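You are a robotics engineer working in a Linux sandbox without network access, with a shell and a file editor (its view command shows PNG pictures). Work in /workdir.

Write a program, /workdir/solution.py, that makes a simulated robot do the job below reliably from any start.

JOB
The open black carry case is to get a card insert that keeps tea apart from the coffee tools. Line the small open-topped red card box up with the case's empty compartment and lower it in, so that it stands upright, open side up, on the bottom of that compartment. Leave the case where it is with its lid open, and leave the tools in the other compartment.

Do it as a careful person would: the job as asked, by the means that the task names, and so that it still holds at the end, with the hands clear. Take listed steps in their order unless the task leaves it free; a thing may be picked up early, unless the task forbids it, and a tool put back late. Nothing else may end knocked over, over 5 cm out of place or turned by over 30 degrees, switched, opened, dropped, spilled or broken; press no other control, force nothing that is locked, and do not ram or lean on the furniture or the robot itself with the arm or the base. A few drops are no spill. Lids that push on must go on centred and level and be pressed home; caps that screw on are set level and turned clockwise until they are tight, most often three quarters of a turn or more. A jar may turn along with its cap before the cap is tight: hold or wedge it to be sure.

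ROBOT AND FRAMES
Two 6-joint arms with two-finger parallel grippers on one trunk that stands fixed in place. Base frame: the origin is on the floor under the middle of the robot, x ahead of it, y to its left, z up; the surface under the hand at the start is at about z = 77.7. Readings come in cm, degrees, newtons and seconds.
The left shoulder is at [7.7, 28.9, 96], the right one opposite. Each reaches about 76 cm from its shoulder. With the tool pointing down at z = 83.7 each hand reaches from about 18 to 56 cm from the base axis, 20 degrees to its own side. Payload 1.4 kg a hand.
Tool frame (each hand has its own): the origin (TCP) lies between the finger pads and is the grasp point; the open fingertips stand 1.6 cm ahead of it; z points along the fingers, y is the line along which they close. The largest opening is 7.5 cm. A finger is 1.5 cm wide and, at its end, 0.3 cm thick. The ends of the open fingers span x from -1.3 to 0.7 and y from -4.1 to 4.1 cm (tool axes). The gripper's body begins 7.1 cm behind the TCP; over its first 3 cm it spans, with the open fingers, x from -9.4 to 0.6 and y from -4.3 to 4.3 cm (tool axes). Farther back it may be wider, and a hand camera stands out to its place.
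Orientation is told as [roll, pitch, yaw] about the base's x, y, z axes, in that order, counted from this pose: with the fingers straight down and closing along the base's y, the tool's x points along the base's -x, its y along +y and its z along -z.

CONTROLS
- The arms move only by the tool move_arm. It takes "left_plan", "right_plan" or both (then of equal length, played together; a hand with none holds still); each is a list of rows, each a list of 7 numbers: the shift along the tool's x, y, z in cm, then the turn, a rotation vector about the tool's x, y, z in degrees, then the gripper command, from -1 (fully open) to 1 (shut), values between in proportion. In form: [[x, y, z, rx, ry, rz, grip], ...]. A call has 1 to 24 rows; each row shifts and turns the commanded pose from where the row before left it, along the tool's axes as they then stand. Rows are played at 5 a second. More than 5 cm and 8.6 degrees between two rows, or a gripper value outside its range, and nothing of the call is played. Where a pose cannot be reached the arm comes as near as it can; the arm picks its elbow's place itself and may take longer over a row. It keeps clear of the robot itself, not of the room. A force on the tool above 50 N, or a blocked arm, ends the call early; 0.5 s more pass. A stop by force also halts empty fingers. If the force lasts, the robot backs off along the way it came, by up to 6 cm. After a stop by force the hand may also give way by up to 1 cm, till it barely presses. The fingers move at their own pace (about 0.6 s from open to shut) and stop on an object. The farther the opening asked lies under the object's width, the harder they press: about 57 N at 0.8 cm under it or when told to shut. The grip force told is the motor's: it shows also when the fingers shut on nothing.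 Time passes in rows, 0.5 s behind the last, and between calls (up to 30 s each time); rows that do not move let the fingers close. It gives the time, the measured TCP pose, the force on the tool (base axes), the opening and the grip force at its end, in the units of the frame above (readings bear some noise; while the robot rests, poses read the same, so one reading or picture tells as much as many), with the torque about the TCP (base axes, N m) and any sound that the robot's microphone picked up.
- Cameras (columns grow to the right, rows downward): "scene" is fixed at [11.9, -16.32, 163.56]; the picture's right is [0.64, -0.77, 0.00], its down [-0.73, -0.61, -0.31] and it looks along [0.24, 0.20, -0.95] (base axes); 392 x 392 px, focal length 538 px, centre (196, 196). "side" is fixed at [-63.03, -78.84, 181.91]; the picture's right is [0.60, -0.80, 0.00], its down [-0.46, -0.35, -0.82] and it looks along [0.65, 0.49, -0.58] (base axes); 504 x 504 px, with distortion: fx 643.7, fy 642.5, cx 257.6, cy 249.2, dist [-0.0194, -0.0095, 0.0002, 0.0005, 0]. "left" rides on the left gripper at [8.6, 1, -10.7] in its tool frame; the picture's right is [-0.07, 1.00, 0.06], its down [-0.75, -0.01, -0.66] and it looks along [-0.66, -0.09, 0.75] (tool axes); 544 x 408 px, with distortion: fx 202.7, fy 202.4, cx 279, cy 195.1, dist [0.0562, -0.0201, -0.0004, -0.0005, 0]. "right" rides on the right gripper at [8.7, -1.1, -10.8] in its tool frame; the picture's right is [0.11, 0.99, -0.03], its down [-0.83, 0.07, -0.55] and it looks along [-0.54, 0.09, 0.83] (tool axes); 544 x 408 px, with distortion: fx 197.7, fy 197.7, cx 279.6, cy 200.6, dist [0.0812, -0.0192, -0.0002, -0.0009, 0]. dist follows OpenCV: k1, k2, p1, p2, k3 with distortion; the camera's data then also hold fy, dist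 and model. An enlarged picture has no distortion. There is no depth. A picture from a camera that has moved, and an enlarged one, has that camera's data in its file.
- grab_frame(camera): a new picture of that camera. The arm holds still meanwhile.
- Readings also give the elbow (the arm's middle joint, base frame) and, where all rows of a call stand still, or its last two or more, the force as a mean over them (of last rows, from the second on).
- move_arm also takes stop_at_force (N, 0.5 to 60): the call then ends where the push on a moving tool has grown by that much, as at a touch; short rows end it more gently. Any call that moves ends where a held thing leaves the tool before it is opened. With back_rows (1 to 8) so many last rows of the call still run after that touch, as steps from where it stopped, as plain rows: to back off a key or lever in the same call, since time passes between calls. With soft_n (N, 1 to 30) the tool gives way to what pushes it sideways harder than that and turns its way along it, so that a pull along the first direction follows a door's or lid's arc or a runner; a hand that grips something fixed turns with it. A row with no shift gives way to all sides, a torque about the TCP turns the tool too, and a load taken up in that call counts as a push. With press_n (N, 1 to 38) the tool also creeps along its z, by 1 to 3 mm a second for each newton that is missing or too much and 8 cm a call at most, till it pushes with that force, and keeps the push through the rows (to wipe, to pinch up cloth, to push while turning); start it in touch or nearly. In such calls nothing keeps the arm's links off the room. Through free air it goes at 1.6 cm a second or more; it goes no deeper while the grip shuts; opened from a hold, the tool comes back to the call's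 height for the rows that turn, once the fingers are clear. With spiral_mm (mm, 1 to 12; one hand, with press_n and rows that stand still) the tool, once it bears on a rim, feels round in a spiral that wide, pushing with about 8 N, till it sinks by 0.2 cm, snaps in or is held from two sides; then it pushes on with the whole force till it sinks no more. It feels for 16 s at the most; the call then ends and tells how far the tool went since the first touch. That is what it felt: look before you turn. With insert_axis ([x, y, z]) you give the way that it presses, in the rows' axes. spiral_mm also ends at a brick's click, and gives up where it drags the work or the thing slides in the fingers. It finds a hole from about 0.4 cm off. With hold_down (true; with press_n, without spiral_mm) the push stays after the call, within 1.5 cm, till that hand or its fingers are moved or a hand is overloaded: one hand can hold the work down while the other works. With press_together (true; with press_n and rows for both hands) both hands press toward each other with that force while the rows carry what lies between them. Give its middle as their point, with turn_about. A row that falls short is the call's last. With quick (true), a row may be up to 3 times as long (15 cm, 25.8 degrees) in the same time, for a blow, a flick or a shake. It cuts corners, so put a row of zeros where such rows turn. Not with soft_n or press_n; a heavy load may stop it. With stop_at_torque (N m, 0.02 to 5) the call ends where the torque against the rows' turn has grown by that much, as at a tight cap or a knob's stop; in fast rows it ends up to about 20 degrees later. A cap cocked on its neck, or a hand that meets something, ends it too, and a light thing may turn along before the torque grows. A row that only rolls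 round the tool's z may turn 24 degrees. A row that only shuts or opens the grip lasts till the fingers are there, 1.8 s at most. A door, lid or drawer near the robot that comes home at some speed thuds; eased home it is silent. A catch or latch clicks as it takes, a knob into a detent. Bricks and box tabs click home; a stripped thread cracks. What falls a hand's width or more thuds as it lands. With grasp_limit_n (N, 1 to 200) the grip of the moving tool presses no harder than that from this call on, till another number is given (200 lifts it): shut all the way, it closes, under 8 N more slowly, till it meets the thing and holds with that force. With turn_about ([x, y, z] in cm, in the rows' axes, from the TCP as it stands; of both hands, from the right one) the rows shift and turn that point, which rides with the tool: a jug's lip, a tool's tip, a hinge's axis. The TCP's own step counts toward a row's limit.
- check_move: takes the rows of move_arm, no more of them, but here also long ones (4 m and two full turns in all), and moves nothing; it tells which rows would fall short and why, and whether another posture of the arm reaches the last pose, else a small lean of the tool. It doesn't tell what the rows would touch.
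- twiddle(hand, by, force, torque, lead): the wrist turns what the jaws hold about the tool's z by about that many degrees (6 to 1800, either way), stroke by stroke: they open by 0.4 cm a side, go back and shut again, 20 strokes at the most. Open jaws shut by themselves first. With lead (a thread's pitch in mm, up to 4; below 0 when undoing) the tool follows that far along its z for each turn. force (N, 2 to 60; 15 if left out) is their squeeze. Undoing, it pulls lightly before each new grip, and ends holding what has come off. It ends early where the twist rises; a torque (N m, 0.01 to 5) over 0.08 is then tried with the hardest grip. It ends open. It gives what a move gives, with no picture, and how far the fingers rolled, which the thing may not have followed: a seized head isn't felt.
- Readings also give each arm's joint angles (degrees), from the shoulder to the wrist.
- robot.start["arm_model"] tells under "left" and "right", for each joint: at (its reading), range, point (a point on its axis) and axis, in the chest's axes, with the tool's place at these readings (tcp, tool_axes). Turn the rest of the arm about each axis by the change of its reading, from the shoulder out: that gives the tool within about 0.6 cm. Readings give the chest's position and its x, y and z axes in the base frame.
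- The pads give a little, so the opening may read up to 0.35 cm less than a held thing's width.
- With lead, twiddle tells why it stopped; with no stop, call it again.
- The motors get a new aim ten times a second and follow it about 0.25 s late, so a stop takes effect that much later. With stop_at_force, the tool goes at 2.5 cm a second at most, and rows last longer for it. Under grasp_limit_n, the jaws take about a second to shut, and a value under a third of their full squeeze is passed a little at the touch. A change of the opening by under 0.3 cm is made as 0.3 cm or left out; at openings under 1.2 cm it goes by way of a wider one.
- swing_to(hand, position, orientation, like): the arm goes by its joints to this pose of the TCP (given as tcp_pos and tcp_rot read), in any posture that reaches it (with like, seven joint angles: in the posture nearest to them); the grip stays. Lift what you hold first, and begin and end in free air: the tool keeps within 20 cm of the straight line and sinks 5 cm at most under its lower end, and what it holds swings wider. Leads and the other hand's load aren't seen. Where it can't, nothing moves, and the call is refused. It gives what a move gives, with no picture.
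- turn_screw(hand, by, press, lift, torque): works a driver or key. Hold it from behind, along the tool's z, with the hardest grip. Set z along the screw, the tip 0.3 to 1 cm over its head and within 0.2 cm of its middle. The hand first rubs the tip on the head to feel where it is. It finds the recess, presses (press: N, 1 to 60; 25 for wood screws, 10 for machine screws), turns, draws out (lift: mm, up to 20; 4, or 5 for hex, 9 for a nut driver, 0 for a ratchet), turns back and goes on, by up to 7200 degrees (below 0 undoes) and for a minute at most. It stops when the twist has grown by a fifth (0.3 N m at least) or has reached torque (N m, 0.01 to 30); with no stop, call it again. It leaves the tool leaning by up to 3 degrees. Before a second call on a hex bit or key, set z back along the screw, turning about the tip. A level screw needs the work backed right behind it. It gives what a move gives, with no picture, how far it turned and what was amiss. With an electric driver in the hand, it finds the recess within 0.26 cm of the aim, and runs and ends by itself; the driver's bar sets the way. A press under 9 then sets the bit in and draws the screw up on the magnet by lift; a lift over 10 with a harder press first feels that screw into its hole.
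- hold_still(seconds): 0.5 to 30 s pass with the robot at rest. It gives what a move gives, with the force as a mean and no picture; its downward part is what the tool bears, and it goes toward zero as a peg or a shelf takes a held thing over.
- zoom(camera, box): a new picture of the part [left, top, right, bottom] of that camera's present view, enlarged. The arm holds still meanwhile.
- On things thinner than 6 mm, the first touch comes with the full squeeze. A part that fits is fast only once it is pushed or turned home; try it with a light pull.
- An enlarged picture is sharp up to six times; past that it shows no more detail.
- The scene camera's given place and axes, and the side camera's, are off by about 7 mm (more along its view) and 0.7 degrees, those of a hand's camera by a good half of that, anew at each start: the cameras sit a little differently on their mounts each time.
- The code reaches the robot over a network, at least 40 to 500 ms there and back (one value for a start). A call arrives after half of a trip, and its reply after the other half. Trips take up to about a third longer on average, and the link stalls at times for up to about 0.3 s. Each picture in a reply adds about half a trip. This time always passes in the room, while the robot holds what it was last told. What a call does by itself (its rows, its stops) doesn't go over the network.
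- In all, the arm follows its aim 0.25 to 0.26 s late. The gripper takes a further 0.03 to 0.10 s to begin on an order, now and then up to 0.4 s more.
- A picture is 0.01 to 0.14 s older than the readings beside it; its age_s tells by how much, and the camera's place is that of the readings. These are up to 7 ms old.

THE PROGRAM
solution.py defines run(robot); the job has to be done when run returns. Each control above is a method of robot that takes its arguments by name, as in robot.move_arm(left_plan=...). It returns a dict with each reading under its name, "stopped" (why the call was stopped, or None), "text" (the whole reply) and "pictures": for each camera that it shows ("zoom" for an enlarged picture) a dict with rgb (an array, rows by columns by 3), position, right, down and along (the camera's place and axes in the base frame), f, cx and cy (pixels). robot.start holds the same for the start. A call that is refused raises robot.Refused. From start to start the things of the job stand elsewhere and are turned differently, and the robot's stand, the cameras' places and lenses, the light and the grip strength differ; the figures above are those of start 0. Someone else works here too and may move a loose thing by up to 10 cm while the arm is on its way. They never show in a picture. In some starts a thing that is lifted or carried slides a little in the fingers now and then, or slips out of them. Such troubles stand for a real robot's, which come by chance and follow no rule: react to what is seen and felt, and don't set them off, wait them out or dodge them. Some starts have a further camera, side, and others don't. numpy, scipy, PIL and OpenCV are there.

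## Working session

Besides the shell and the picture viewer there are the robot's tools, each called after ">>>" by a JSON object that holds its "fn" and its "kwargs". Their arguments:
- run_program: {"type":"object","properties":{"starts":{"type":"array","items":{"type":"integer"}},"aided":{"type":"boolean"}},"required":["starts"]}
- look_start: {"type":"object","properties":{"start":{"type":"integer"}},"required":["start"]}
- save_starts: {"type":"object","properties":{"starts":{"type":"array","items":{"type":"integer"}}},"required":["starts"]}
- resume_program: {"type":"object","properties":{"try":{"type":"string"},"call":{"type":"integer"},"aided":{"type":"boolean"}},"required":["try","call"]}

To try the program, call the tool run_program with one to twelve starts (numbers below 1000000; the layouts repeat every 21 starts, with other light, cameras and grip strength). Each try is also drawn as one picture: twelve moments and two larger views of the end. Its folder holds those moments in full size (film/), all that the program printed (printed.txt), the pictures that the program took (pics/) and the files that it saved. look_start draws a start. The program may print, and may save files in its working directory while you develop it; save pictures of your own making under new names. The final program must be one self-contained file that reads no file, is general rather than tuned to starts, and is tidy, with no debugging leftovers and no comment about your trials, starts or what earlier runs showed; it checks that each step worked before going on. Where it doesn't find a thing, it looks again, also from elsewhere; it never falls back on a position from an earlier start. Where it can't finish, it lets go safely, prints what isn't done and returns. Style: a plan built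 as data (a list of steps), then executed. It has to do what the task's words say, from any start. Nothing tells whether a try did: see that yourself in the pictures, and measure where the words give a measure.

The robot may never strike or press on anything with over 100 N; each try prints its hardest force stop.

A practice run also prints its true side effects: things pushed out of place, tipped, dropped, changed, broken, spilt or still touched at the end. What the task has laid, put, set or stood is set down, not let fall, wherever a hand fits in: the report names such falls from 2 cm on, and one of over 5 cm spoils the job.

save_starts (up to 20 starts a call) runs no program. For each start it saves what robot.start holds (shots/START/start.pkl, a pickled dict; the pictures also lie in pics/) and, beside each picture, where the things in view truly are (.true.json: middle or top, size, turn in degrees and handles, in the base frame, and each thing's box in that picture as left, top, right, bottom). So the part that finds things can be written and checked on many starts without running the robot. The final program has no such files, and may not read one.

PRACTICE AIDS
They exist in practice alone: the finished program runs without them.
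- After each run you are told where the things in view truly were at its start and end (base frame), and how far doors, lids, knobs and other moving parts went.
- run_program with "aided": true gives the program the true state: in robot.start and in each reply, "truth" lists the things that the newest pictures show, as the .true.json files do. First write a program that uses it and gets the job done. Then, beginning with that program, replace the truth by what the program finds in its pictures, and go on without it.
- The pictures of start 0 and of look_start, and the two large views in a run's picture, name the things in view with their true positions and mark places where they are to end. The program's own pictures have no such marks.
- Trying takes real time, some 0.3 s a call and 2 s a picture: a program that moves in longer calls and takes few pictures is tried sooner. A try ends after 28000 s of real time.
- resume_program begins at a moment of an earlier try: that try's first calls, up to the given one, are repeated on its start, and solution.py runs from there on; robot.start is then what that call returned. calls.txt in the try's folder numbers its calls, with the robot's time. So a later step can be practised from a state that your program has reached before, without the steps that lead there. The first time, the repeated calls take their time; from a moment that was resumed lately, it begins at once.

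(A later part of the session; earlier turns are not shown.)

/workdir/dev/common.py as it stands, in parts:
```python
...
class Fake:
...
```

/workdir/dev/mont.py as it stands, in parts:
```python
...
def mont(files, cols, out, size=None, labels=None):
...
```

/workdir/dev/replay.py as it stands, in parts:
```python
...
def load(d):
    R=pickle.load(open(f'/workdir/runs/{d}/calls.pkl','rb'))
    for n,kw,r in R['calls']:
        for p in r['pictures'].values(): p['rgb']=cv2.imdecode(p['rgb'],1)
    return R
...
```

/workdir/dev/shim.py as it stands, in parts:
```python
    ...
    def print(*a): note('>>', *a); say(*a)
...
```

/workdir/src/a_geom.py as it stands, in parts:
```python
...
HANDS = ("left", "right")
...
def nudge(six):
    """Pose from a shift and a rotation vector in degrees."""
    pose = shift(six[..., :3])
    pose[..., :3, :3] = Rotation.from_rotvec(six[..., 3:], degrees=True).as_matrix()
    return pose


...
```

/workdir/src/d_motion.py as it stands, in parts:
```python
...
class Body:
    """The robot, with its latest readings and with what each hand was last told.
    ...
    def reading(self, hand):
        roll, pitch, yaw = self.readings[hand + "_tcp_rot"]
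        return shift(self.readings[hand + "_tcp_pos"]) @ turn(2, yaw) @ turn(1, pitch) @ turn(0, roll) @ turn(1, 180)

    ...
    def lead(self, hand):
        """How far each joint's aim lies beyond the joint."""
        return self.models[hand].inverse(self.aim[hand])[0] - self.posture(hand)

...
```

>>> {"fn": "run_program", "kwargs": {"starts": [56,57,59,60,61,62,44,46,50,27,35,63], "aided": true}}

```text
start 56: the program ran to its end; ended at 70 s after 57 calls; force stops 0; side effects: none; picture: runs/010_start56/film.png
truly, at the start (base frame, cm): tea box middle [37.0, -6.9, 76.9], turned -116.0 degrees; carry case right compartment top [61.4, 18.3, 73.9], turned 12.0 degrees; case lid middle [50.8, 32.0, 87.4], turned to 105.0 degrees (shut 0.0, open 105.0); dosing funnel middle [45.7, 18.4, 75.5], turned 14.0 degrees; coffee scoop middle [47.8, 11.4, 74.9], turned 19.0 degrees; zip slider middle [45.3, 3.5, 77.5], slid to 22.46 (shut 0.0, open 22.5); carry case middle [54.0, 16.7, 75.6], turned 12.0 degrees; steel milk jug middle [59.1, -8.9, 78.3], turned 53.0 degrees; dial middle [61.8, 39.7, 77.8], turned to 0.0 degrees (shut 0.0, open 355.0); kitchen timer middle [61.8, 39.7, 74.8], turned -111.0 degrees
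truly, at the end (base frame, cm): tea box middle [61.4, 18.3, 77.7], turned -78.0 degrees; carry case right compartment top [61.4, 18.3, 73.9], turned 12.0 degrees; case lid middle [50.8, 32.0, 87.4], turned to 105.0 degrees (shut 0.0, open 105.0); press lever middle [63.7, -31.2, 97.0], turned to -0.0 degrees (shut 0.0, open 110.0); dosing funnel middle [45.7, 18.4, 75.5], turned 14.0 degrees; glass carafe middle [50.4, -48.7, 81.4], turned -98.0 degrees; coffee scoop middle [47.8, 11.4, 74.9], turned 19.0 degrees
truly, parts that move: case lid turns from 0 (shut) to 105 (open) degrees: 105 at the start, 105 to 105 on the way, 105 at the end; zip slider slides from 0 (shut) to 225 (open) mm: 224.6 at the start, 224.6 to 224.6 on the way, 224.6 at the end; dial turns from 0 (shut) to 355 (open) degrees: 0 at the start, 0 to 0 on the way, 0 at the end; press lever turns from 0 (shut) to 110 (open) degrees: -0 at the start, -0 to -0 on the way, -0 at the end; press piston slides from -1 (shut) to 83 (open) mm: -0 at the start, -0 to -0 on the way, -0 at the end; mill crank turns from 0 (shut) to 360 (open) degrees: -0 at the start, -0 to -0 on the way, -0 at the end
Done: the box stands upright in the empty compartment.

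start 57: the program ran to its end; ended at 87 s after 66 calls; force stops 0; side effects: none; picture: runs/010_start57/film.png
truly, at the start (base frame, cm): tea box middle [46.3, -2.4, 81.1], turned 164.0 degrees; carry case right compartment top [44.0, 14.7, 77.9], turned -98.0 degrees; carry case middle [45.2, 22.7, 79.7], turned -98.0 degrees; zip slider middle [35.2, 36.2, 81.7], slid to 24.01 (shut 0.0, open 24.0); coffee scoop middle [42.2, 30.8, 79.0], turned -91.0 degrees; dosing funnel middle [50.0, 30.3, 79.6], turned -96.0 degrees; case lid middle [61.8, 20.2, 92.3], turned to 105.0 degrees (shut 0.0, open 105.0); glass carafe middle [57.5, -51.1, 85.9], turned -64.0 degrees; dial middle [59.6, 43.2, 82.0], turned to 0.0 degrees (shut 0.0, open 355.0); lid middle [54.3, -20.1, 97.8], turned 44.0 degrees; kitchen timer middle [59.6, 43.2, 78.8], turned -124.0 degrees; lid middle [40.3, 55.5, 87.3], turned 126.0 degrees; long life milk carton middle [54.3, -20.1, 87.5], turned 44.0 degrees; orange marmalade jar middle [40.3, 55.5, 82.4], turned 126.0 degrees; tamping mat middle [47.9, -73.7, 77.2], turned -96.0 degrees; long spoon middle [47.6, -67.4, 77.7], turned -46.0 degrees
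truly, at the end (base frame, cm): tea box middle [44.3, 14.7, 81.9], turned 172.0 degrees; carry case right compartment top [44.0, 14.7, 77.9], turned -98.0 degrees; lid middle [54.3, -20.1, 97.8], turned 44.0 degrees; zip slider middle [35.2, 36.2, 81.7], slid to 24.01 (shut 0.0, open 24.0); coffee scoop middle [42.2, 30.8, 79.0], turned -91.0 degrees; long life milk carton middle [54.3, -20.1, 87.5], turned 44.0 degrees; carry case middle [45.2, 22.7, 79.7], turned -98.0 degrees; lid middle [40.3, 55.5, 87.3], turned 126.0 degrees; dosing funnel middle [50.0, 30.3, 79.6], turned -96.0 degrees; case lid middle [61.8, 20.2, 92.3], turned to 105.0 degrees (shut 0.0, open 105.0); orange marmalade jar middle [40.3, 55.5, 82.4], turned 126.0 degrees; press lever middle [70.1, -31.6, 102.5], turned to -0.0 degrees (shut 0.0, open 110.0)
truly, parts that move: zip slider slides from 0 (shut) to 240 (open) mm: 240.1 at the start, 240.1 to 240.1 on the way, 240.1 at the end; case lid turns from 0 (shut) to 105 (open) degrees: 105 at the start, 105 to 105 on the way, 105 at the end; dial turns from 0 (shut) to 355 (open) degrees: 0 at the start, 0 to 0 on the way, 0 at the end; press lever turns from 0 (shut) to 110 (open) degrees: -0 at the start, -0 to -0 on the way, -0 at the end; mill crank turns from 0 (shut) to 360 (open) degrees: -0 at the start, -0 to -0 on the way, -0 at the end; press piston slides from -1 (shut) to 89 (open) mm: -0 at the start, -0 to -0 on the way, -0 at the end
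Could not bring a hand over the box: the box is not where it was.
Done: the box stands upright in the empty compartment.

start 59: the program ran to its end; ended at 74 s after 52 calls; force stops 0; side effects: none; picture: runs/010_start59/film.png
truly, at the start (base frame, cm): tea box middle [39.0, 3.6, 83.7], turned -56.0 degrees; carry case right compartment top [50.0, 30.2, 80.5], turned 0.0 degrees; zip slider middle [29.7, 18.1, 84.4], slid to 24.35 (shut 0.0, open 24.3); coffee scoop middle [34.1, 25.9, 81.6], turned 8.0 degrees; dosing funnel middle [33.5, 33.8, 82.3], turned 3.0 degrees; carry case middle [41.9, 30.2, 82.3], turned 0.0 degrees; case lid middle [41.8, 47.1, 95.1], turned to 105.0 degrees (shut 0.0, open 105.0); washing-up liquid middle [54.1, -18.1, 91.5], turned 82.0 degrees; glass carafe middle [45.7, -59.3, 88.6], turned -34.0 degrees; press lever middle [67.9, -29.3, 105.5], turned to -0.0 degrees (shut 0.0, open 110.0); cut glass bowl middle [68.9, -24.9, 83.7], turned -83.0 degrees; press piston middle [71.0, -22.3, 97.6], slid to -0.0 (shut -0.1, open 9.0); brew cylinder middle [70.9, -22.7, 96.2], turned -114.0 degrees; filter basket middle [70.0, -20.2, 91.9], turned 118.0 degrees; rubber cup pad middle [69.6, -25.5, 80.6], turned -111.0 degrees; lever espresso press middle [69.1, -26.8, 94.0], turned -115.0 degrees
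truly, at the end (base frame, cm): tea box middle [49.7, 30.2, 84.6], turned -90.0 degrees; carry case right compartment top [50.0, 30.2, 80.5], turned 0.0 degrees; case lid middle [41.8, 47.1, 95.1], turned to 105.0 degrees (shut 0.0, open 105.0); zip slider middle [29.7, 18.1, 84.4], slid to 24.35 (shut 0.0, open 24.3); dosing funnel middle [33.5, 33.8, 82.3], turned 3.0 degrees; coffee scoop middle [34.1, 25.9, 81.6], turned 8.0 degrees; carry case middle [41.9, 30.2, 82.3], turned 0.0 degrees; washing-up liquid middle [54.1, -18.1, 91.5], turned 82.0 degrees; press lever middle [67.9, -29.3, 105.5], turned to -0.0 degrees (shut 0.0, open 110.0); glass carafe middle [45.7, -59.3, 88.6], turned -34.0 degrees
truly, parts that move: zip slider slides from 0 (shut) to 243 (open) mm: 243.5 at the start, 243.5 to 243.5 on the way, 243.5 at the end; case lid turns from 0 (shut) to 105 (open) degrees: 105 at the start, 105 to 105 on the way, 105 at the end; press lever turns from 0 (shut) to 110 (open) degrees: -0 at the start, -0 to -0 on the way, -0 at the end; press piston slides from -1 (shut) to 90 (open) mm: -0 at the start, -0 to -0 on the way, -0 at the end; mill crank turns from 0 (shut) to 360 (open) degrees: -0 at the start, -0 to -0 on the way, -0 at the end
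Done: the box stands upright in the empty compartment.

start 60: the program ran to its end; ended at 171 s after 141 calls; force stops 0; side effects: none; picture: runs/010_start60/film.png
truly, at the start (base frame, cm): tea box middle [37.2, -9.7, 73.6], turned -53.0 degrees; carry case right compartment top [53.9, 16.5, 70.7], turned 3.0 degrees; case lid middle [45.9, 31.2, 83.7], turned to 105.0 degrees (shut 0.0, open 105.0); lid middle [56.7, -9.9, 88.7], turned -85.0 degrees; dosing funnel middle [39.1, 19.0, 72.2], turned 5.0 degrees; carry case middle [46.7, 16.1, 72.4], turned 3.0 degrees; long life milk carton middle [56.7, -9.9, 79.4], turned -85.0 degrees; coffee scoop middle [40.0, 12.0, 71.7], turned 10.0 degrees; zip slider middle [36.4, 4.9, 74.2], slid to 21.57 (shut 0.0, open 21.6); press lever middle [65.4, -26.6, 92.9], turned to -0.0 degrees (shut 0.0, open 110.0); press piston middle [68.3, -20.5, 85.9], slid to -0.0 (shut -0.1, open 8.0); brew cylinder middle [68.1, -20.8, 84.7], turned -116.0 degrees; dial middle [62.4, 39.6, 74.4], turned to 0.0 degrees (shut 0.0, open 355.0); filter basket middle [67.4, -18.5, 80.8], turned 116.0 degrees; kitchen timer middle [62.4, 39.6, 71.6], turned -67.0 degrees; lever espresso press middle [66.5, -24.4, 82.7], turned -116.0 degrees
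truly, at the end (base frame, cm): tea box middle [53.6, 16.4, 74.4], turned 92.0 degrees; carry case right compartment top [53.9, 16.5, 70.7], turned 3.0 degrees; case lid middle [45.9, 31.2, 83.7], turned to 105.0 degrees (shut 0.0, open 105.0); lid middle [56.8, -9.8, 88.7], turned -86.0 degrees; dosing funnel middle [39.1, 19.0, 72.2], turned 5.0 degrees; press lever middle [65.4, -26.6, 92.9], turned to -0.0 degrees (shut 0.0, open 110.0); coffee scoop middle [40.0, 12.0, 71.7], turned 10.0 degrees
truly, parts that move: case lid turns from 0 (shut) to 105 (open) degrees: 105 at the start, 105 to 105 on the way, 105 at the end; zip slider slides from 0 (shut) to 216 (open) mm: 215.7 at the start, 215.7 to 215.7 on the way, 215.7 at the end; press lever turns from 0 (shut) to 110 (open) degrees: -0 at the start, -0 to -0 on the way, -0 at the end; press piston slides from -1 (shut) to 80 (open) mm: -0 at the start, -0 to -0 on the way, -0 at the end; dial turns from 0 (shut) to 355 (open) degrees: 0 at the start, 0 to 0 on the way, 0 at the end
Could not pinch a wall of the box: the box is not where it was.
Could not confirm the result: the box does not stand in the compartment yet.
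Done: the box stands upright in the empty compartment.

start 61: the program ran to its end; ended at 73 s after 65 calls; force stops 0; side effects: none; picture: runs/010_start61/film.png
truly, at the start (base frame, cm): tea box middle [51.9, -13.7, 82.2], turned -145.0 degrees; carry case right compartment top [67.1, 7.8, 79.0], turned 3.0 degrees; zip slider middle [47.9, -5.2, 82.8], slid to 23.87 (shut 0.0, open 23.9); coffee scoop middle [51.8, 2.8, 80.1], turned 11.0 degrees; dosing funnel middle [50.7, 10.4, 80.6], turned 6.0 degrees; glass carafe middle [55.7, -59.4, 87.0], turned -43.0 degrees; case lid middle [58.2, 23.9, 93.3], turned to 105.0 degrees (shut 0.0, open 105.0); carry case middle [59.1, 7.3, 80.8], turned 3.0 degrees; tamping mat middle [48.7, -78.2, 78.3], turned -103.0 degrees; long spoon middle [50.9, -69.5, 78.9], turned -46.0 degrees; coffee tamper middle [50.2, -79.1, 80.9], turned -93.0 degrees
truly, at the end (base frame, cm): tea box middle [66.9, 7.7, 83.0], turned -86.0 degrees; carry case right compartment top [67.1, 7.8, 79.0], turned 3.0 degrees; case lid middle [58.2, 24.0, 93.3], turned to 105.0 degrees (shut 0.0, open 105.0); dosing funnel middle [50.7, 10.4, 80.6], turned 6.0 degrees; zip slider middle [47.9, -5.1, 82.8], slid to 23.87 (shut 0.0, open 23.9); steel milk jug middle [56.1, 45.5, 84.1], turned 159.0 degrees
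truly, parts that move: zip slider slides from 0 (shut) to 239 (open) mm: 238.7 at the start, 238.7 to 238.7 on the way, 238.7 at the end; case lid turns from 0 (shut) to 105 (open) degrees: 105 at the start, 105 to 105 on the way, 105 at the end; press piston slides from -1 (shut) to 88 (open) mm: -0 at the start, -0 to -0 on the way, -0 at the end; press lever turns from 0 (shut) to 110 (open) degrees: -0 at the start, -0 to -0 on the way, -0 at the end; mill crank turns from 0 (shut) to 360 (open) degrees: -0 at the start, -0 to -0 on the way, -0 at the end
Done: the box stands upright in the empty compartment.

start 62: the program ran to its end; ended at 68 s after 50 calls; force stops 0; side effects: none; picture: runs/010_start62/film.png
truly, at the start (base frame, cm): tea box middle [42.2, -22.3, 73.9], turned 116.0 degrees; carry case right compartment top [47.9, 14.2, 71.1], turned 100.0 degrees; case lid middle [34.3, 4.5, 84.0], turned to 105.0 degrees (shut 0.0, open 105.0); dosing funnel middle [47.2, -0.9, 72.6], turned 102.0 degrees; carry case middle [49.2, 7.0, 72.7], turned 100.0 degrees; press lever middle [68.8, -36.7, 93.2], turned to -0.0 degrees (shut 0.0, open 110.0); coffee scoop middle [54.1, 0.9, 72.2], turned 107.0 degrees; press piston middle [71.9, -30.6, 86.3], slid to -0.0 (shut -0.1, open 8.0); zip slider middle [61.6, -1.8, 74.5], slid to 21.62 (shut 0.0, open 21.6); brew cylinder middle [71.7, -31.0, 85.0], turned -117.0 degrees; filter basket middle [71.0, -28.7, 81.1], turned 115.0 degrees
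truly, at the end (base frame, cm): tea box middle [46.8, 13.7, 74.7], turned -172.0 degrees; carry case right compartment top [47.9, 14.2, 71.1], turned 100.0 degrees; case lid middle [34.3, 4.5, 84.0], turned to 105.0 degrees (shut 0.0, open 105.0)
truly, parts that move: case lid turns from 0 (shut) to 105 (open) degrees: 105 at the start, 105 to 105 on the way, 105 at the end; press lever turns from 0 (shut) to 110 (open) degrees: -0 at the start, -0 to -0 on the way, -0 at the end; press piston slides from -1 (shut) to 80 (open) mm: -0 at the start, -0 to -0 on the way, -0 at the end; zip slider slides from 0 (shut) to 216 (open) mm: 216.2 at the start, 216.2 to 216.2 on the way, 216.2 at the end; dial turns from 0 (shut) to 355 (open) degrees: 0 at the start, 0 to 0 on the way, 0 at the end; mill crank turns from 0 (shut) to 360 (open) degrees: -0 at the start, -0 to -0 on the way, -0 at the end
Could not line the box up: something holds the right hand back.
Done: the box stands upright in the empty compartment.

start 44: the program ran to its end; ended at 145 s after 103 calls; force stops 0; side effects: none; picture: runs/010_start44/film.png
truly, at the start (base frame, cm): tea box middle [43.3, -8.3, 74.5], turned 103.0 degrees; carry case right compartment top [45.3, 19.1, 71.5], turned -75.0 degrees; zip slider middle [30.0, 33.9, 75.0], slid to 21.98 (shut 0.0, open 22.0); carry case middle [43.4, 26.2, 73.2], turned -75.0 degrees; coffee scoop middle [37.8, 31.9, 72.5], turned -67.0 degrees; lid middle [56.4, -0.4, 80.2], turned 15.0 degrees; case lid middle [58.2, 30.2, 84.7], turned to 105.0 degrees (shut 0.0, open 105.0); dosing funnel middle [44.6, 34.4, 73.1], turned -72.0 degrees; orange marmalade jar middle [56.4, -0.4, 75.6], turned 15.0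 degrees; press lever middle [69.4, -25.7, 94.1], turned to -0.0 degrees (shut 0.0, open 110.0)
truly, at the end (base frame, cm): tea box middle [45.3, 18.8, 75.2], turned -165.0 degrees; carry case right compartment top [45.3, 19.1, 71.5], turned -75.0 degrees; zip slider middle [30.0, 33.9, 75.0], slid to 21.98 (shut 0.0, open 22.0); case lid middle [58.2, 30.2, 84.7], turned to 105.0 degrees (shut 0.0, open 105.0); coffee scoop middle [37.8, 31.9, 72.5], turned -67.0 degrees; dosing funnel middle [44.6, 34.4, 73.1], turned -72.0 degrees; carry case middle [43.4, 26.2, 73.2], turned -75.0 degrees
truly, parts that move: zip slider slides from 0 (shut) to 220 (open) mm: 219.8 at the start, 219.8 to 219.8 on the way, 219.8 at the end; case lid turns from 0 (shut) to 105 (open) degrees: 105 at the start, 105 to 105 on the way, 105 at the end; press lever turns from 0 (shut) to 110 (open) degrees: -0 at the start, -0 to -0 on the way, -0 at the end; press piston slides from -1 (shut) to 81 (open) mm: -0 at the start, -0 to -0 on the way, -0 at the end; mill crank turns from 0 (shut) to 360 (open) degrees: -0 at the start, -0 to -0 on the way, -0 at the end
Could not bring a hand over the box: the box is not where it was.
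Could not pinch a wall of the box: something holds the left hand back.
Done: the box stands upright in the empty compartment.

start 46: the program ran to its end; ended at 63 s after 60 calls; force stops 0; side effects: none; picture: runs/010_start46/film.png
truly, at the start (base frame, cm): tea box middle [41.1, -20.8, 75.5], turned -60.0 degrees; carry case right compartment top [50.0, 14.7, 72.5], turned -166.0 degrees; golden syrup bottle flip lid middle [61.9, -13.0, 88.1], turned to -0.0 degrees (shut 0.0, open 150.0); case lid middle [60.9, 1.4, 85.8], turned to 105.0 degrees (shut 0.0, open 105.0); golden syrup bottle middle [61.9, -13.0, 79.7], turned 98.0 degrees; carry case middle [57.3, 16.4, 74.2], turned -166.0 degrees; press lever middle [64.3, -35.4, 95.3], turned to -0.0 degrees (shut 0.0, open 110.0); press piston middle [66.9, -29.0, 88.2], slid to -0.0 (shut -0.1, open 8.2); brew cylinder middle [66.7, -29.3, 86.9], turned -111.0 degrees; filter basket middle [65.8, -27.0, 82.9], turned 120.0 degrees; lever espresso press middle [65.3, -33.1, 84.9], turned -112.0 degrees; cut glass bowl middle [65.2, -31.6, 75.5], turned -83.0 degrees; dosing funnel middle [65.5, 15.0, 74.2], turned -164.0 degrees; glass carafe middle [42.1, -53.7, 80.0], turned -94.0 degrees; rubber cup pad middle [65.8, -32.1, 72.6], turned -111.0 degrees; coffee scoop middle [63.3, 21.9, 73.6], turned -159.0 degrees
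truly, at the end (base frame, cm): tea box middle [50.2, 15.0, 76.3], turned -76.0 degrees; carry case right compartment top [50.0, 14.7, 72.5], turned -166.0 degrees; press lever middle [64.3, -35.4, 95.3], turned to -0.0 degrees (shut 0.0, open 110.0); golden syrup bottle flip lid middle [61.9, -13.0, 88.1], turned to -0.0 degrees (shut 0.0, open 150.0); glass carafe middle [42.1, -53.7, 80.0], turned -94.0 degrees
truly, parts that move: golden syrup bottle flip lid turns from 0 (shut) to 150 (open) degrees: -0 at the start, -0 to -0 on the way, -0 at the end; case lid turns from 0 (shut) to 105 (open) degrees: 105 at the start, 105 to 105 on the way, 105 at the end; press lever turns from 0 (shut) to 110 (open) degrees: -0 at the start, -0 to -0 on the way, -0 at the end; press piston slides from -1 (shut) to 82 (open) mm: -0 at the start, -0 to -0 on the way, -0 at the end; mill crank turns from 0 (shut) to 360 (open) degrees: -0 at the start, -0 to -0 on the way, -0 at the end; dial turns from 0 (shut) to 355 (open) degrees: 0 at the start, 0 to 0 on the way, 0 at the end
Done: the box stands upright in the empty compartment.

start 50: the program ran to its end; ended at 71 s after 57 calls; force stops 0; side effects: none; picture: runs/010_start50/film.png
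truly, at the start (base frame, cm): tea box middle [45.3, -14.6, 72.0], turned -67.0 degrees; carry case right compartment top [46.4, 23.2, 69.1], turned 88.0 degrees; case lid middle [31.3, 16.4, 82.0], turned to 105.0 degrees (shut 0.0, open 105.0); dosing funnel middle [42.8, 8.7, 70.8], turned 91.0 degrees; carry case middle [46.2, 16.0, 70.8], turned 88.0 degrees; coffee scoop middle [49.7, 9.1, 70.2], turned 96.0 degrees; glass carafe middle [51.4, -49.2, 76.3], turned -70.0 degrees; zip slider middle [56.5, 5.0, 72.6], slid to 21.44 (shut 0.0, open 21.4); lid middle [69.3, 1.5, 87.0], turned 29.0 degrees; steel milk jug middle [70.5, 20.1, 73.7], turned -64.0 degrees; tamping mat middle [52.3, -65.2, 68.5], turned -94.0 degrees; coffee tamper middle [53.9, -66.2, 70.7], turned -84.0 degrees; long life milk carton middle [69.3, 1.5, 77.8], turned 29.0 degrees; long spoon middle [51.9, -59.5, 69.0], turned -44.0 degrees; coffee leveller middle [51.6, -71.1, 70.5], turned -84.0 degrees
truly, at the end (base frame, cm): tea box middle [46.5, 22.5, 72.7], turned -1.0 degrees; carry case right compartment top [46.4, 23.2, 69.1], turned 88.0 degrees; case lid middle [31.3, 16.4, 82.0], turned to 105.0 degrees (shut 0.0, open 105.0)
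truly, parts that move: case lid turns from 0 (shut) to 105 (open) degrees: 105 at the start, 105 to 105 on the way, 105 at the end; zip slider slides from 0 (shut) to 214 (open) mm: 214.4 at the start, 214.4 to 214.4 on the way, 214.4 at the end; press piston slides from -1 (shut) to 79 (open) mm: -0 at the start, -0 to -0 on the way, -0 at the end; press lever turns from 0 (shut) to 110 (open) degrees: -0 at the start, -0 to -0 on the way, -0 at the end; dial turns from 0 (shut) to 355 (open) degrees: 0 at the start, 0 to 0 on the way, 0 at the end; mill crank turns from 0 (shut) to 360 (open) degrees: -0 at the start, -0 to -0 on the way, -0 at the end
Done: the box stands upright in the empty compartment.

start 27: the program ran to its end; ended at 294 s after 252 calls; force stops 0; side effects: none; picture: runs/010_start27/film.png
truly, at the start (base frame, cm): tea box middle [42.1, -4.6, 73.6], turned -40.0 degrees; carry case right compartment top [54.5, 14.0, 70.7], turned -99.0 degrees; glass carafe middle [52.7, -46.0, 77.9], turned -123.0 degrees; zip slider middle [46.8, 33.5, 74.2], slid to 21.59 (shut 0.0, open 21.6); tamping mat middle [47.3, -65.1, 70.1], turned -98.0 degrees; coffee tamper middle [48.9, -66.9, 72.4], turned -88.0 degrees; coffee leveller middle [46.2, -70.7, 71.9], turned -88.0 degrees; lid middle [44.8, 46.8, 79.2], turned -98.0 degrees; long spoon middle [51.4, -59.9, 70.5], turned -37.0 degrees; coffee scoop middle [53.1, 28.6, 71.7], turned -92.0 degrees; carry case middle [55.6, 21.2, 72.4], turned -99.0 degrees; cream pot lid middle [64.3, -53.9, 73.5], turned -123.0 degrees; orange marmalade jar middle [44.8, 46.8, 74.8], turned -98.0 degrees; cream pot middle [64.3, -53.9, 71.8], turned -123.0 degrees; kettle lid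 middle [60.3, -75.2, 84.4], turned -140.0 degrees; dosing funnel middle [60.0, 28.0, 72.2], turned -97.0 degrees
truly, at the end (base frame, cm): tea box middle [55.4, 14.3, 74.4], turned -10.0 degrees; carry case right compartment top [54.6, 14.4, 70.7], turned -100.0 degrees; lid middle [44.8, 46.8, 79.2], turned -98.0 degrees; zip slider middle [47.1, 34.0, 74.2], slid to 21.59 (shut 0.0, open 21.6)
truly, parts that move: zip slider slides from 0 (shut) to 216 (open) mm: 215.9 at the start, 215.9 to 215.9 on the way, 215.9 at the end; press lever turns from 0 (shut) to 110 (open) degrees: -0 at the start, -0 to -0 on the way, -0 at the end; case lid turns from 0 (shut) to 105 (open) degrees: 105 at the start, 105 to 105 on the way, 105 at the end; press piston slides from -1 (shut) to 80 (open) mm: -0 at the start, -0 to -0 on the way, -0 at the end; mill crank turns from 0 (shut) to 360 (open) degrees: -0 at the start, -0 to -0 on the way, -0 at the end; dial turns from 0 (shut) to 355 (open) degrees: 0 at the start, 0 to 0 on the way, 0 at the end
Could not pinch a wall of the box: the box is not where it was.
Could not pinch a wall of the box: the box is not where it was.
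Could not pinch a wall of the box: the box is not where it was.
Could not pinch a wall of the box: the box is not where it was.
Could not pinch a wall of the box: the box is not where it was.
Could not pinch a wall of the box: the box is not where it was.
Done: the box stands upright in the empty compartment.

start 35: the program ran to its end; ended at 99 s after 72 calls; force stops 0; side effects: none; picture: runs/010_start35/film.png
truly, at the start (base frame, cm): tea box middle [37.0, -6.9, 76.9], turned -116.0 degrees; carry case right compartment top [61.4, 18.3, 73.9], turned 12.0 degrees; zip slider middle [45.3, 3.5, 77.5], slid to 22.46 (shut 0.0, open 22.5); steel milk jug middle [59.1, -8.9, 78.3], turned 53.0 degrees; dosing funnel middle [45.7, 18.4, 75.5], turned 14.0 degrees; coffee scoop middle [47.8, 11.4, 74.9], turned 19.0 degrees; case lid middle [50.8, 32.0, 87.4], turned to 105.0 degrees (shut 0.0, open 105.0); press lever middle [63.7, -31.2, 97.0], turned to -0.0 degrees (shut 0.0, open 110.0); press piston middle [67.2, -25.1, 89.7], slid to -0.0 (shut -0.1, open 8.3); brew cylinder middle [67.0, -25.4, 88.4], turned -120.0 degrees; filter basket middle [66.4, -23.0, 84.4], turned 112.0 degrees; carry case middle [54.0, 16.7, 75.6], turned 12.0 degrees; cut glass bowl middle [63.7, -28.2, 76.9], turned -74.0 degrees; lever espresso press middle [65.0, -29.0, 86.4], turned -121.0 degrees; rubber cup pad middle [64.4, -28.7, 74.0], turned -102.0 degrees; glass carafe middle [50.4, -48.7, 81.4], turned -98.0 degrees
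truly, at the end (base frame, cm): tea box middle [61.5, 18.2, 77.7], turned -79.0 degrees; carry case right compartment top [61.4, 18.3, 73.9], turned 12.0 degrees; case lid middle [50.8, 32.0, 87.4], turned to 105.0 degrees (shut 0.0, open 105.0); press lever middle [63.7, -31.2, 97.0], turned to -0.0 degrees (shut 0.0, open 110.0); dosing funnel middle [45.7, 18.4, 75.5], turned 14.0 degrees; glass carafe middle [50.4, -48.7, 81.4], turned -98.0 degrees; coffee scoop middle [47.8, 11.4, 74.9], turned 19.0 degrees
truly, parts that move: zip slider slides from 0 (shut) to 225 (open) mm: 224.6 at the start, 224.6 to 224.6 on the way, 224.6 at the end; case lid turns from 0 (shut) to 105 (open) degrees: 105 at the start, 105 to 105 on the way, 105 at the end; press lever turns from 0 (shut) to 110 (open) degrees: -0 at the start, -0 to -0 on the way, -0 at the end; press piston slides from -1 (shut) to 83 (open) mm: -0 at the start, -0 to -0 on the way, -0 at the end; mill crank turns from 0 (shut) to 360 (open) degrees: -0 at the start, -0 to -0 on the way, -0 at the end
Could not pinch a wall of the box: the box is not where it was.
Done: the box stands upright in the empty compartment.

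start 63: the program ran to its end; ended at 87 s after 74 calls; force stops 0; side effects: none; picture: runs/010_start63/film.png
truly, at the start (base frame, cm): tea box middle [39.4, -21.5, 81.7], turned 52.0 degrees; carry case right compartment top [40.8, 5.2, 78.5], turned -169.0 degrees; carry case middle [48.7, 6.8, 80.3], turned -169.0 degrees; glass carafe middle [37.2, -63.8, 86.5], turned -62.0 degrees; case lid middle [52.0, -9.5, 92.9], turned to 105.0 degrees (shut 0.0, open 105.0); dosing funnel middle [57.5, 4.9, 80.2], turned -166.0 degrees; coffee scoop middle [55.4, 12.4, 79.6], turned -161.0 degrees; zip slider middle [58.1, 20.8, 82.3], slid to 23.93 (shut 0.0, open 23.9); long spoon middle [25.5, -72.6, 78.4], turned -100.0 degrees; tamping mat middle [31.0, -79.7, 77.8], turned -107.0 degrees; coffee tamper middle [32.4, -81.1, 80.1], turned -97.0 degrees; press lever middle [60.5, -42.5, 103.1], turned to -0.0 degrees (shut 0.0, open 110.0); coffee leveller middle [28.7, -86.0, 79.9], turned -97.0 degrees; dial middle [66.7, 32.8, 82.6], turned to 0.0 degrees (shut 0.0, open 355.0); kitchen timer middle [66.7, 32.8, 79.5], turned -110.0 degrees; brew cylinder middle [64.5, -36.7, 94.0], turned -124.0 degrees
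truly, at the end (base frame, cm): tea box middle [40.8, 5.0, 82.5], turned 102.0 degrees; carry case right compartment top [40.8, 5.2, 78.5], turned -169.0 degrees; case lid middle [52.0, -9.5, 92.9], turned to 105.0 degrees (shut 0.0, open 105.0); press lever middle [60.5, -42.5, 103.1], turned to -0.0 degrees (shut 0.0, open 110.0); press piston middle [64.8, -36.4, 95.3], slid to -0.0 (shut -0.1, open 8.9); brew cylinder middle [64.5, -36.7, 94.0], turned -124.0 degrees; zip slider middle [58.1, 20.8, 82.3], slid to 23.93 (shut 0.0, open 23.9); filter basket middle [64.1, -34.1, 89.7], turned 107.0 degrees; carry case middle [48.7, 6.8, 80.3], turned -169.0 degrees
truly, parts that move: case lid turns from 0 (shut) to 105 (open) degrees: 105 at the start, 105 to 105 on the way, 105 at the end; zip slider slides from 0 (shut) to 239 (open) mm: 239.3 at the start, 239.3 to 239.3 on the way, 239.3 at the end; press lever turns from 0 (shut) to 110 (open) degrees: -0 at the start, -0 to -0 on the way, -0 at the end; dial turns from 0 (shut) to 355 (open) degrees: 0 at the start, 0 to 0 on the way, 0 at the end; press piston slides from -1 (shut) to 89 (open) mm: -0 at the start, -0 to -0 on the way, -0 at the end; mill crank turns from 0 (shut) to 360 (open) degrees: -0 at the start, -0 to -0 on the way, -0 at the end
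Could not pinch a wall of the box: the box is not where it was.
Done: the box stands upright in the empty compartment.
```

```bash
cd /workdir; python dev/summ.py 010; cut -c1-230 runs/010_start27/log.txt | grep -v "search case\|find_empty\|raise_hands\|gap"
```

```text
27(L6) s144/45/148/36/141/42/141/40/139/41/141/41/132/36 l0.1 S13 gap2.0 rot[1 5 -0][2 5 -1] arr[-0.5 -0.7 0.2] low[-0.1 -0.1 0.2] t2 f0.7 end[7.3 0.9 4.4] 0 0 minb0 6 
35(L14) s167/25/173/34 l1.6 S31 gap2.8 rot[-1 -3 -0][1 -3 -1] arr[-0.3 0.7 -0.5] low[0.4 0.1 -0 ] t0 f0.8 end[7.7 -0.1 4.6] -1 0 minb0 1 
44(L2) s111/48/103/51/106/48 l3.3 L36 gap2.8 rot[5 3 2][6 3 4] arr[-0.5 0.5 -0.8] low[-0.2 0.3 0.1] t1 f0.7 end[7.6 -0.1 4.4] 0 0 minb2 2 
46(L4) s143/40 l3.7 L36 gap2.7 rot[2 1 1][3 2 2] arr[0.9 0.1 -0.2] low[-0.1 0.1 0.1] t0 f0.7 end[7.2 -0.4 4.5] 0 0 minb20  
50(L8) s159/32 r9.4 S50 gap2.5 rot[1 4 1][1 0 1] arr[-0.2 0.2 0.7] low[0 -0.1 0.4] t1 f0.9 end[6.5 -0.1 4.3] 1 0 minb7  
56(L14) s162/36 l1.4 S26 gap2.8 rot[0 -0 -0][1 -0 -0] arr[0.2 0.7 -0.6] low[0.1 -0.1 -0.1] t0 f0.8 end[7.6 0 4.6] 0 0 minb17  
57(L15) s143/23/151/26 l0.3 S17 gap2.8 rot[0 -0 -0][1 -1 -0] arr[-0.4 0.2 -0.3] low[-0.2 0.2 0.2] t2 f0.9 end[8.1 0.2 4.9] 0 0 minb0 1 
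59(L17) s99/29 l0.4 S17 gap2.7 rot[0 0 -2][-0 -0 -1] arr[0.3 -0.2 0.1] low[0.3 0.2 0.2] t0 f0.8 end[7.8 0 4.9] 0 0 minb21  
60(L18) s162/36/164/28/164/41 l0.6 S21 gap2.6 rot[0 0 1][-0 -2 -0] arr[0.3 0.8 -0.2] low[0.1 0 0.1] t2 f0.7 end[6.9 -0.1 4.4] -1 0 minb0 2 
61(L19) s115/30 l11.0 S50 gap2.7 rot[2 1 2][2 1 1] arr[0.1 0.5 -0.1] low[0.4 -0.1 -0.3] t1 f0.8 end[7.8 -0 4.8] 1 0 minb13  
62(L20) s147/30/143/22 r5.9 S41 gap2.7 rot[-1 -1 0][-0 -2 1] arr[0.5 -0.6 0.8] lowNone end[7 1.2 4.4] -2 0 minb4 1 
63(L0) s151/25/153/17 r2.3 S17 gap2.1 rot[2 -0 -2][3 -2 -0] arr[-0.5 0.2 0.5] low[0 -0.2 0.2] t0 f0.8 end[8.1 0.3 4.8] 1 0 minb0 1 
     search box 45 [ 56.66  21.52 260.65  70.12   0.93 105.09   1.    43.24  -4.05  -0.     0.08   0.08 139.61]
survey         #5 t 5 true [27.59 -9.3   3.6 ] yaw -31 tilt 0 foot 0.0 | err [-0.19  0.2   0.03] -0.0 tilt 0
     shine scene -1 0.140
     shine left -1 0.165
     shine right -1 0.103
     grasp left 0.1 [-6.07 -0.25  6.45] lean 9 to [7.1  0.   0.75]
     obs c 57/0 b 43/0
     obs c 69/0 b 41/0
reach_over_box #16 t 23 true [27.59 -9.3   3.6 ] yaw -31 tilt 0 foot 0.0 | err [-0.17  0.23  0.09] 0.3 tilt 0 | l w 4.00 F [3.7, -2.0, -0.6] grip [ 6.13 -0.04 13.64] j [ 1.9  0.5 -0.7  1.6  0.6 -1.1]
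     obs c 66/0 b 23/0
     obs c 65/0 b 22/0
     obs c 63/0 b 0/69
pinch_wall     #43 t 42 true [26.25 -8.5   4.  ] yaw -33 tilt 9 foot 0.0 | err [ 0.25  0.02 -0.32] 0.3 tilt 0 | l w 4.00 F [-1.3, 1.9, 9.0] grip [5.85 0.26 6.63] j [ 1.7  0.3 -1.   2.5  0.7 -1. ]
>> Could not pinch a wall of the box: the box is not where it was.
     search box 36 [ 55.74  21.82 261.03  70.04   0.94 105.74   1.01  43.15  -2.31   0.05  -0.01   0.08 135.38]
survey         #49 t 53 true [25.9  -8.86  3.6 ] yaw -36 tilt 0 foot 0.0 | err [-0.11  0.17  0.08] 0.3 tilt 0
     grasp left 0.0 [-6.08 -0.25  6.46] lean 9 to [7.11 0.   0.75]
     obs c 59/0 b 44/0
reach_over_box #55 t 66 true [25.9  -8.86  3.6 ] yaw -36 tilt 0 foot 0.0 | err [-0.09  0.17  0.1 ] 0.5 tilt 0 | l w 4.00 F [-4.0, 3.3, -0.1] grip [ 5.73  0.   13.88] j [ 1.7  0.5 -1.1  2.5  0.4 -1.5]
     obs c 61/1 b 4/32
pinch_wall     #63 t 73 true [24.71 -8.34  3.6 ] yaw -41 tilt 0 foot 0.0 | err [ 1.11 -0.35  0.1 ] 5.5 tilt 0 | l w 4.00 F [2.4, -1.0, -2.1] grip [6.04 0.03 6.25] j [ 1.7  0.5 -1.1  2.5  0.4 -1.5]
>> Could not pinch a wall of the box: the box is not where it was.
     search box 42 [ 55.7   21.91 261.11  70.03   0.94 105.77   1.01  43.82  -1.18   0.05   0.02   0.05 130.18]
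survey         #69 t 84 true [24.71 -8.34  3.6 ] yaw -41 tilt 0 foot 0.0 | err [-0.06  0.16  0.09] 0.1 tilt 0
     grasp left 0.0 [-6.08 -0.25  6.46] lean 9 to [7.11 0.   0.75]
     obs c 62/0 b 44/0
reach_over_box #75 t 97 true [24.71 -8.34  3.6 ] yaw -41 tilt 0 foot 0.0 | err [-0.06  0.19  0.09] 0.1 tilt 0 | l w 4.00 F [-1.1, 1.0, 0.8] grip [ 5.66  0.17 13.92] j [ 1.6  0.5 -1.3  3.1  0.4 -1.8]
     obs c 63/0 b 0/63
pinch_wall     #84 t 105 true [23.47 -7.52  3.6 ] yaw -47 tilt 0 foot 0.0 | err [ 1.18 -0.63  0.09] 6.1 tilt 0 | l w 4.00 F [7.1, -5.9, -3.1] grip [5.85 0.14 6.54] j [ 1.6  0.5 -1.3  3.1  0.4 -1.8]
>> Could not pinch a wall of the box: the box is not where it was.
     search box 40 [ 55.61  21.96 261.28  70.01   0.94 105.78   1.01  44.72  -0.02   0.04   0.    -0.03 124.17]
survey         #90 t 115 true [23.47 -7.52  3.6 ] yaw -47 tilt 0 foot 0.0 | err [-0.09  0.09  0.08] -0.1 tilt 0
     grasp left 0.0 [-6.09 -0.25  6.47] lean 9 to [7.12 0.   0.75]
     obs c 70/0 b 44/0
reach_over_box #96 t 128 true [23.47 -7.52  3.6 ] yaw -47 tilt 0 foot 0.0 | err [-0.11  0.11  0.09] 0.1 tilt 0 | l w 4.00 F [-5.1, 4.1, -1.0] grip [ 5.86  0.15 13.75] j [ 1.6  0.6 -1.5  3.4  0.5 -1.8]
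     obs c 66/0 b 26/0
     obs c 60/0 b 0/72
pinch_wall     #112 t 140 true [22.73 -6.73  4.1 ] yaw -48 tilt 10 foot 0.0 | err [ 0.32 -0.26 -0.4 ] 0.2 tilt 0 | l w 4.00 F [0.2, 1.8, 9.6] grip [5.9  0.12 6.62] j [ 1.4  0.4 -1.5  3.7  0.6 -1.6]
>> Could not pinch a wall of the box: the box is not where it was.
     search box 41 [ 55.51  21.98 261.31  70.     0.94 105.73   1.01  45.31   0.84   0.03  -0.02  -0.05 120.53]
survey         #118 t 150 true [22.47 -6.97  3.6 ] yaw -51 tilt 0 foot 0.0 | err [-0.03  0.09  0.07] 0.2 tilt 0
     grasp left 0.0 [-6.09 -0.25  6.47] lean 9 to [7.12 0.   0.75]
     obs c 69/0 b 40/0
reach_over_box #124 t 164 true [22.47 -6.97  3.6 ] yaw -51 tilt 0 foot 0.0 | err [-0.01  0.1   0.08] 0.1 tilt 0 | l w 4.00 F [-4.6, 4.5, -0.7] grip [ 6.07  0.15 13.61] j [ 1.6  0.6 -1.6  3.6  0.6 -1.8]
     obs c 65/0 b 29/0
     obs c 58/0 b 0/53
pinch_wall     #138 t 174 true [21.5  -6.01  3.6 ] yaw -58 tilt 0 foot 0.0 | err [ 0.7  -0.51  0.08] 6.5 tilt 0 | l w 4.00 F [5.1, -3.6, -1.3] grip [5.98 0.09 6.53] j [ 1.4  0.5 -1.6  3.8  0.7 -1.6]
>> Could not pinch a wall of the box: the box is not where it was.
     search box 41 [ 55.42  21.98 261.33  70.     0.94 105.66   1.01  46.37   1.76   0.01  -0.03  -0.09 113.66]
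survey         #144 t 184 true [21.5  -6.01  3.6 ] yaw -58 tilt 0 foot 0.0 | err [-0.15  0.12  0.05] 0.3 tilt 0
     grasp left 0.0 [-6.09 -0.25  6.47] lean 10 to [ 7.12 -0.    0.75]
     obs c 63/0 b 41/0
reach_over_box #150 t 197 true [21.5  -6.01  3.6 ] yaw -58 tilt 0 foot 0.0 | err [-0.12  0.12  0.05] 0.1 tilt 0 | l w 4.00 F [-6.7, 4.7, 0.1] grip [ 6.06  0.26 13.56] j [ 1.4  0.6 -1.4  3.6  0.5 -2.1]
     obs c 70/0 b 33/0
     obs c 66/0 b 21/0
     obs c 70/0 b 11/20
     obs c 72/0 b 0/65
pinch_wall     #179 t 218 true [21.54 -3.68  4.1 ] yaw -56 tilt 9 foot 0.0 | err [-0.25 -0.26 -0.43] -1.6 tilt 1 | l w 4.00 F [9.5, -6.4, 0.2] grip [5.94 0.09 6.53] j [ 1.1  0.2 -0.3  2.8  0.2 -1.8]
>> Could not pinch a wall of the box: the box is not where it was.
     search box 36 [ 55.54  22.17 261.    70.02   0.94 105.49   1.01  48.82   1.56  -0.02  -0.09  -0.16 113.77]
survey         #185 t 228 true [21.56 -3.77  3.6 ] yaw -59 tilt 0 foot 0.0 | err [-0.13  0.36  0.02] 1.8 tilt 0
     grasp left 0.1 [-6.08 -0.2   6.43] lean 13 to [ 7.11 -0.    0.75]
     obs c 72/0 b 36/0
reach_over_box #191 t 240 true [21.56 -3.77  3.6 ] yaw -59 tilt 0 foot 0.0 | err [-0.08  0.4   0.02] 1.2 tilt 0 | l w 4.00 F [-8.0, 4.7, -0.1] grip [ 6.17  0.21 13.58] j [ 1.2  0.3 -0.8  3.   0.4 -2.1]
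     obs c 75/0 b 28/0
     obs c 77/0 b 28/0
     obs c 79/0 b 25/0
     obs c 88/0 b 12/0
pinch_wall     #212 t 255 true [21.63 -1.16  3.9 ] yaw -56 tilt 5 foot 0.0 | err [-0.42 -0.04 -0.22] -1.3 tilt 0 | l w 0.29 F [-0.2, -3.0, 4.9] grip [6.01 0.65 5.97] j [ 0.9  0.4 -0.5  2.8  0.3 -1.9] rot [ 0.  0. -1.]
     obs c 81/0 b 32/0
lift_box       #217 t 258 true [21.55 -1.28  7.6 ] yaw -56 tilt 5 foot 3.5 | err [-0.09 -0.11  0.08] -0.6 tilt 5 | l w 0.29 F [11.8, -8.8, -4.0] grip [6.23 0.58 5.75] j [ 1.   0.3 -0.7  3.1  0.6 -2. ] rot [ 1.  5. -0.]
carry_box      #219 t 266 true [ 7.75 -0.16  9.8 ] yaw 0 tilt 1 foot 6.0 | err [-0.46 -0.7   0.17] -0.6 tilt 2 | l w 0.29 F [-3.3, -0.1, -2.0] grip [6.23 0.58 5.75] j [ 1.   0.3 -0.7  3.1  0.6 -2. ] rot [ 1.  5. -0.]
     obs c 82/0 b 27/0
     obs c 80/0 b 27/0
line_up_box    #228 t 270 true [ 7.24 -0.15 10.1 ] yaw 0 tilt 1 foot 6.4 | err [-0.11 -0.11  0.22] -0.2 tilt 1 | l w 0.29 F [2.3, -1.4, -2.9] grip [6.15 0.37 5.74] j [ 0.8  0.8 -1.7  2.5  0.1 -2.3] rot [ 2.  5. -1.]
     obs c 81/0 b 27/0
     obs c 76/0 b 29/0
lower_box      #242 t 280 true [7.16 0.86 4.6 ] yaw 0 tilt 2 foot 0.7 | err [-0.14 -0.09  0.19] 0.5 tilt 1 | l w 0.29 F [-2.4, -0.3, 1.5] grip [6.19 0.36 5.76] j [ 1.   0.8 -2.   3.1  0.4 -2.4] rot [ 2.  5. -1.]
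     obs c 84/0 b 46/0
let_go         #247 t 286 true [7.26 0.87 4.4 ] yaw 0 tilt 0 foot 0.7 | err [-0.19 -0.1   0.08] -0.3 tilt 1 | l w 2.38 F [6.3, -2.4, -2.2] grip [ 6.17  0.21 11.69] j [ 1.2  1.1 -1.9  2.6  0.4 -2.3]
withdraw       #249 t 294 true [7.26 0.87 4.4 ] yaw 0 tilt 0 foot 0.7 | err [-0.19 -0.1   0.08] -0.3 tilt 1 | l w 2.38 F [0.6, -3.0, 0.8] grip [29.39 -9.48 41.37] j [ 1.2  1.1 -1.9  2.6  0.4 -2.3]
     obs c 144/0 b 48/0
check_box      #252 t 294 true [7.26 0.87 4.4 ] yaw 0 tilt 0 foot 0.7 | err [-0.12 -0.13  0.09] -0.6 tilt 1 | l w 2.38 F [0.6, -3.0, 0.8] grip [29.46 -9.32 41.29] j [ 1.1  1.1 -1.5  3.4  0.2 -2.2]
>> Done: the box stands upright in the empty compartment.
```

```bash
cd /workdir && sed -n 1,64p runs/010_start27/calls.txt | cut -c1-150; ls runs/010_start27/pics | head -40 | tr '\n' ' '; cat dev/mont.py
```

```text
1 2.8 s move_arm
2 5.2 s move_arm
3 5.3 s grab_frame
4 5.4 s grab_frame
5 5.6 s grab_frame
6 17.5 s move_arm
7 18.8 s move_arm
8 19.6 s move_arm
9 19.7 s grab_frame
10 19.8 s grab_frame
11 20.0 s grab_frame
12 21.8 s move_arm
13 22.8 s move_arm
14 22.9 s grab_frame
15 23.0 s grab_frame
16 23.2 s grab_frame
17 26.1 s move_arm
18 27.1 s move_arm
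19 27.9 s move_arm
20 28.8 s move_arm
21 29.6 s move_arm
22 30.4 s move_arm
23 30.5 s grab_frame
24 30.6 s grab_frame
25 30.8 s grab_frame
26 32.3 s move_arm
27 33.3 s move_arm
28 34.1 s move_arm
29 35.0 s move_arm
30 35.8 s move_arm
31 36.6 s move_arm
32 37.4 s move_arm
33 37.5 s grab_frame
34 37.7 s grab_frame
35 37.8 s grab_frame
36 39.2 s move_arm
37 40.0 s move_arm
38 40.8 s move_arm
39 41.6 s move_arm
40 42.5 s move_arm
41 42.6 s grab_frame
42 42.7 s grab_frame
43 42.9 s grab_frame
44 46.2 s move_arm
45 51.9 s move_arm
46 53.1 s move_arm
47 53.2 s grab_frame
48 53.4 s grab_frame
49 53.5 s grab_frame
50 64.0 s move_arm
51 65.2 s move_arm
52 66.0 s move_arm
53 66.1 s grab_frame
54 66.2 s grab_frame
55 66.5 s grab_frame
56 69.2 s move_arm
57 70.2 s move_arm
58 71.2 s move_arm
59 72.0 s move_arm
60 73.4 s move_arm
61 73.7 s grab_frame
62 73.8 s grab_frame
63 74.0 s grab_frame
64 76.8 s move_arm
000_left.json 000_left.png 000_right.json 000_right.png 000_scene.json 000_scene.png 000_side.json 000_side.png 004_scene.json 004_scene.png 005_left.json 005_left.png 006_right.json 006_right.png 011_scene.json 011_scene.png 012_left.json 012_left.png 013_right.json 013_right.png 016_scene.json 016_scene.png 017_left.json 017_left.png 018_right.json 018_right.png 026_scene.json 026_scene.png 027_left.json 027_left.png 028_right.json 028_right.png 037_scene.json 037_scene.png 038_left.json 038_left.png 039_right.json 039_right.png 045_scene.json 045_scene.png import cv2, numpy as np, sys
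def mont(files, cols, out, size=None, labels=None):
    ims=[]
    for i,f in enumerate(files):
        im=cv2.imread(f) if isinstance(f,str) else np.ascontiguousarray(f[...,::-1])
        if size: im=cv2.resize(im,size,interpolation=cv2.INTER_AREA if size[0]<im.shape[1] else cv2.INTER_CUBIC)
        if labels: cv2.putText(im,str(labels[i]),(5,20),0,0.7,(0,255,255),2)
        ims.append(im)
    while len(ims)%cols: ims.append(np.zeros_like(ims[0]))
    cv2.imwrite(out,np.vstack([np.hstack(ims[i:i+cols]) for i in range(0,len(ims),cols)]))
if __name__=='__main__':
    mont([f'shots/{s}/pics/000_scene.png' for s in range(12)],4,'dev/m_scene_a.png',(392,392),range(12))
    mont([f'shots/{s}/pics/000_scene.png' for s in range(12,24)],4,'dev/m_scene_b.png',(392,392),range(12,24))
    mont([f'shots/{s}/pics/000_right.png' for s in range(12)],3,'dev/m_right_a.png',(544,408),range(12))
    mont([f'shots/{s}/pics/000_left.png' for s in range(12)],3,'dev/m_left_a.png',(544,408),range(12))
```

```bash
cd /workdir && cat > dev/t1.py <<'E'
import sys; sys.path.insert(0,'/workdir/dev')
from replay import *
d=sys.argv[1]; a,b=int(sys.argv[2]),int(sys.argv[3])
R=load(d); body=Body(Fake(R['start'])); T={t['name']:t for t in R['start']['truth']}
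for i,(n,kw,r) in enumerate(R['calls'][:b]):
    T.update({t['name']:t for t in r.get('truth') or []})
    if n=='move_arm':
        body.readings=r
        for h in HANDS:
            for row in kw.get(h+'_plan',[]): body.aim[h]=body.aim[h]@nudge(np.array(row[:6]))
            if r['stopped'] and h+'_plan' in kw: body.aim[h]=body.reading(h)
        if i+1>=a:
            h=[h for h in HANDS if h+'_plan' in kw][0]; B=T['tea box']
            print(i+1,len(kw[h+'_plan']),'aim',body.aim[h][:3,3],'at',body.reading(h)[:3,3],'lead',body.lead(h).round(1),'F',r[h+'_force'],'box',B['centre'],B['yaw'],B['tilt'])
    elif i+1>=a and kw['camera']=='right': print('   look')
E
python dev/t1.py 010_start27 50 85
```

```text
Traceback (most recent call last):
  File "/workdir/dev/t1.py", line 4, in <module>
    R=load(d); body=Body(Fake(R['start'])); T={t['name']:t for t in R['start']['truth']}
  File "/workdir/dev/replay.py", line 5, in load
    R=pickle.load(open(f'/workdir/runs/{d}/calls.pkl','rb'))
                  ~~~~^^^^^^^^^^^^^^^^^^^^^^^^^^^^^^^^^^^^^
FileNotFoundError: [Errno 2] No such file or directory: '/workdir/runs/010_start27/calls.pkl'
```

```bash
cd /workdir && ls runs/*/calls.pkl -la; ls runs/010_start27/pics | grep left.png | tr '\n' ' '; python - <<'E'
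import sys; sys.path.insert(0,'dev')
from mont import mont
import glob
f=sorted(glob.glob('runs/010_start27/pics/*left.png'))
mont([f[i] for i in (3,4,5,6,8,9)],3,'dev/o.png',labels=[f[i][-12:-9] for i in (3,4,5,6,8,9)])
E
```

```text
000_left.png 005_left.png 012_left.png 017_left.png 027_left.png 038_left.png 046_left.png 053_left.png 060_left.png 069_left.png 076_left.png 083_left.png 093_left.png 100_left.png 107_left.png 116_left.png 124_left.png 131_left.png 138_left.png 145_left.png 152_left.png 159_left.png 166_left.png 175_left.png 185_left.png 190_left.png 195_left.png 201_left.png 208_left.png 214_left.png 219_left.png 224_left.png 228_left.png 234_left.png 239_left.png 245_left.png 251_left.png 259_left.png 264_left.png 269_left.png ls: cannot access 'runs/*/calls.pkl': No such file or directory
```

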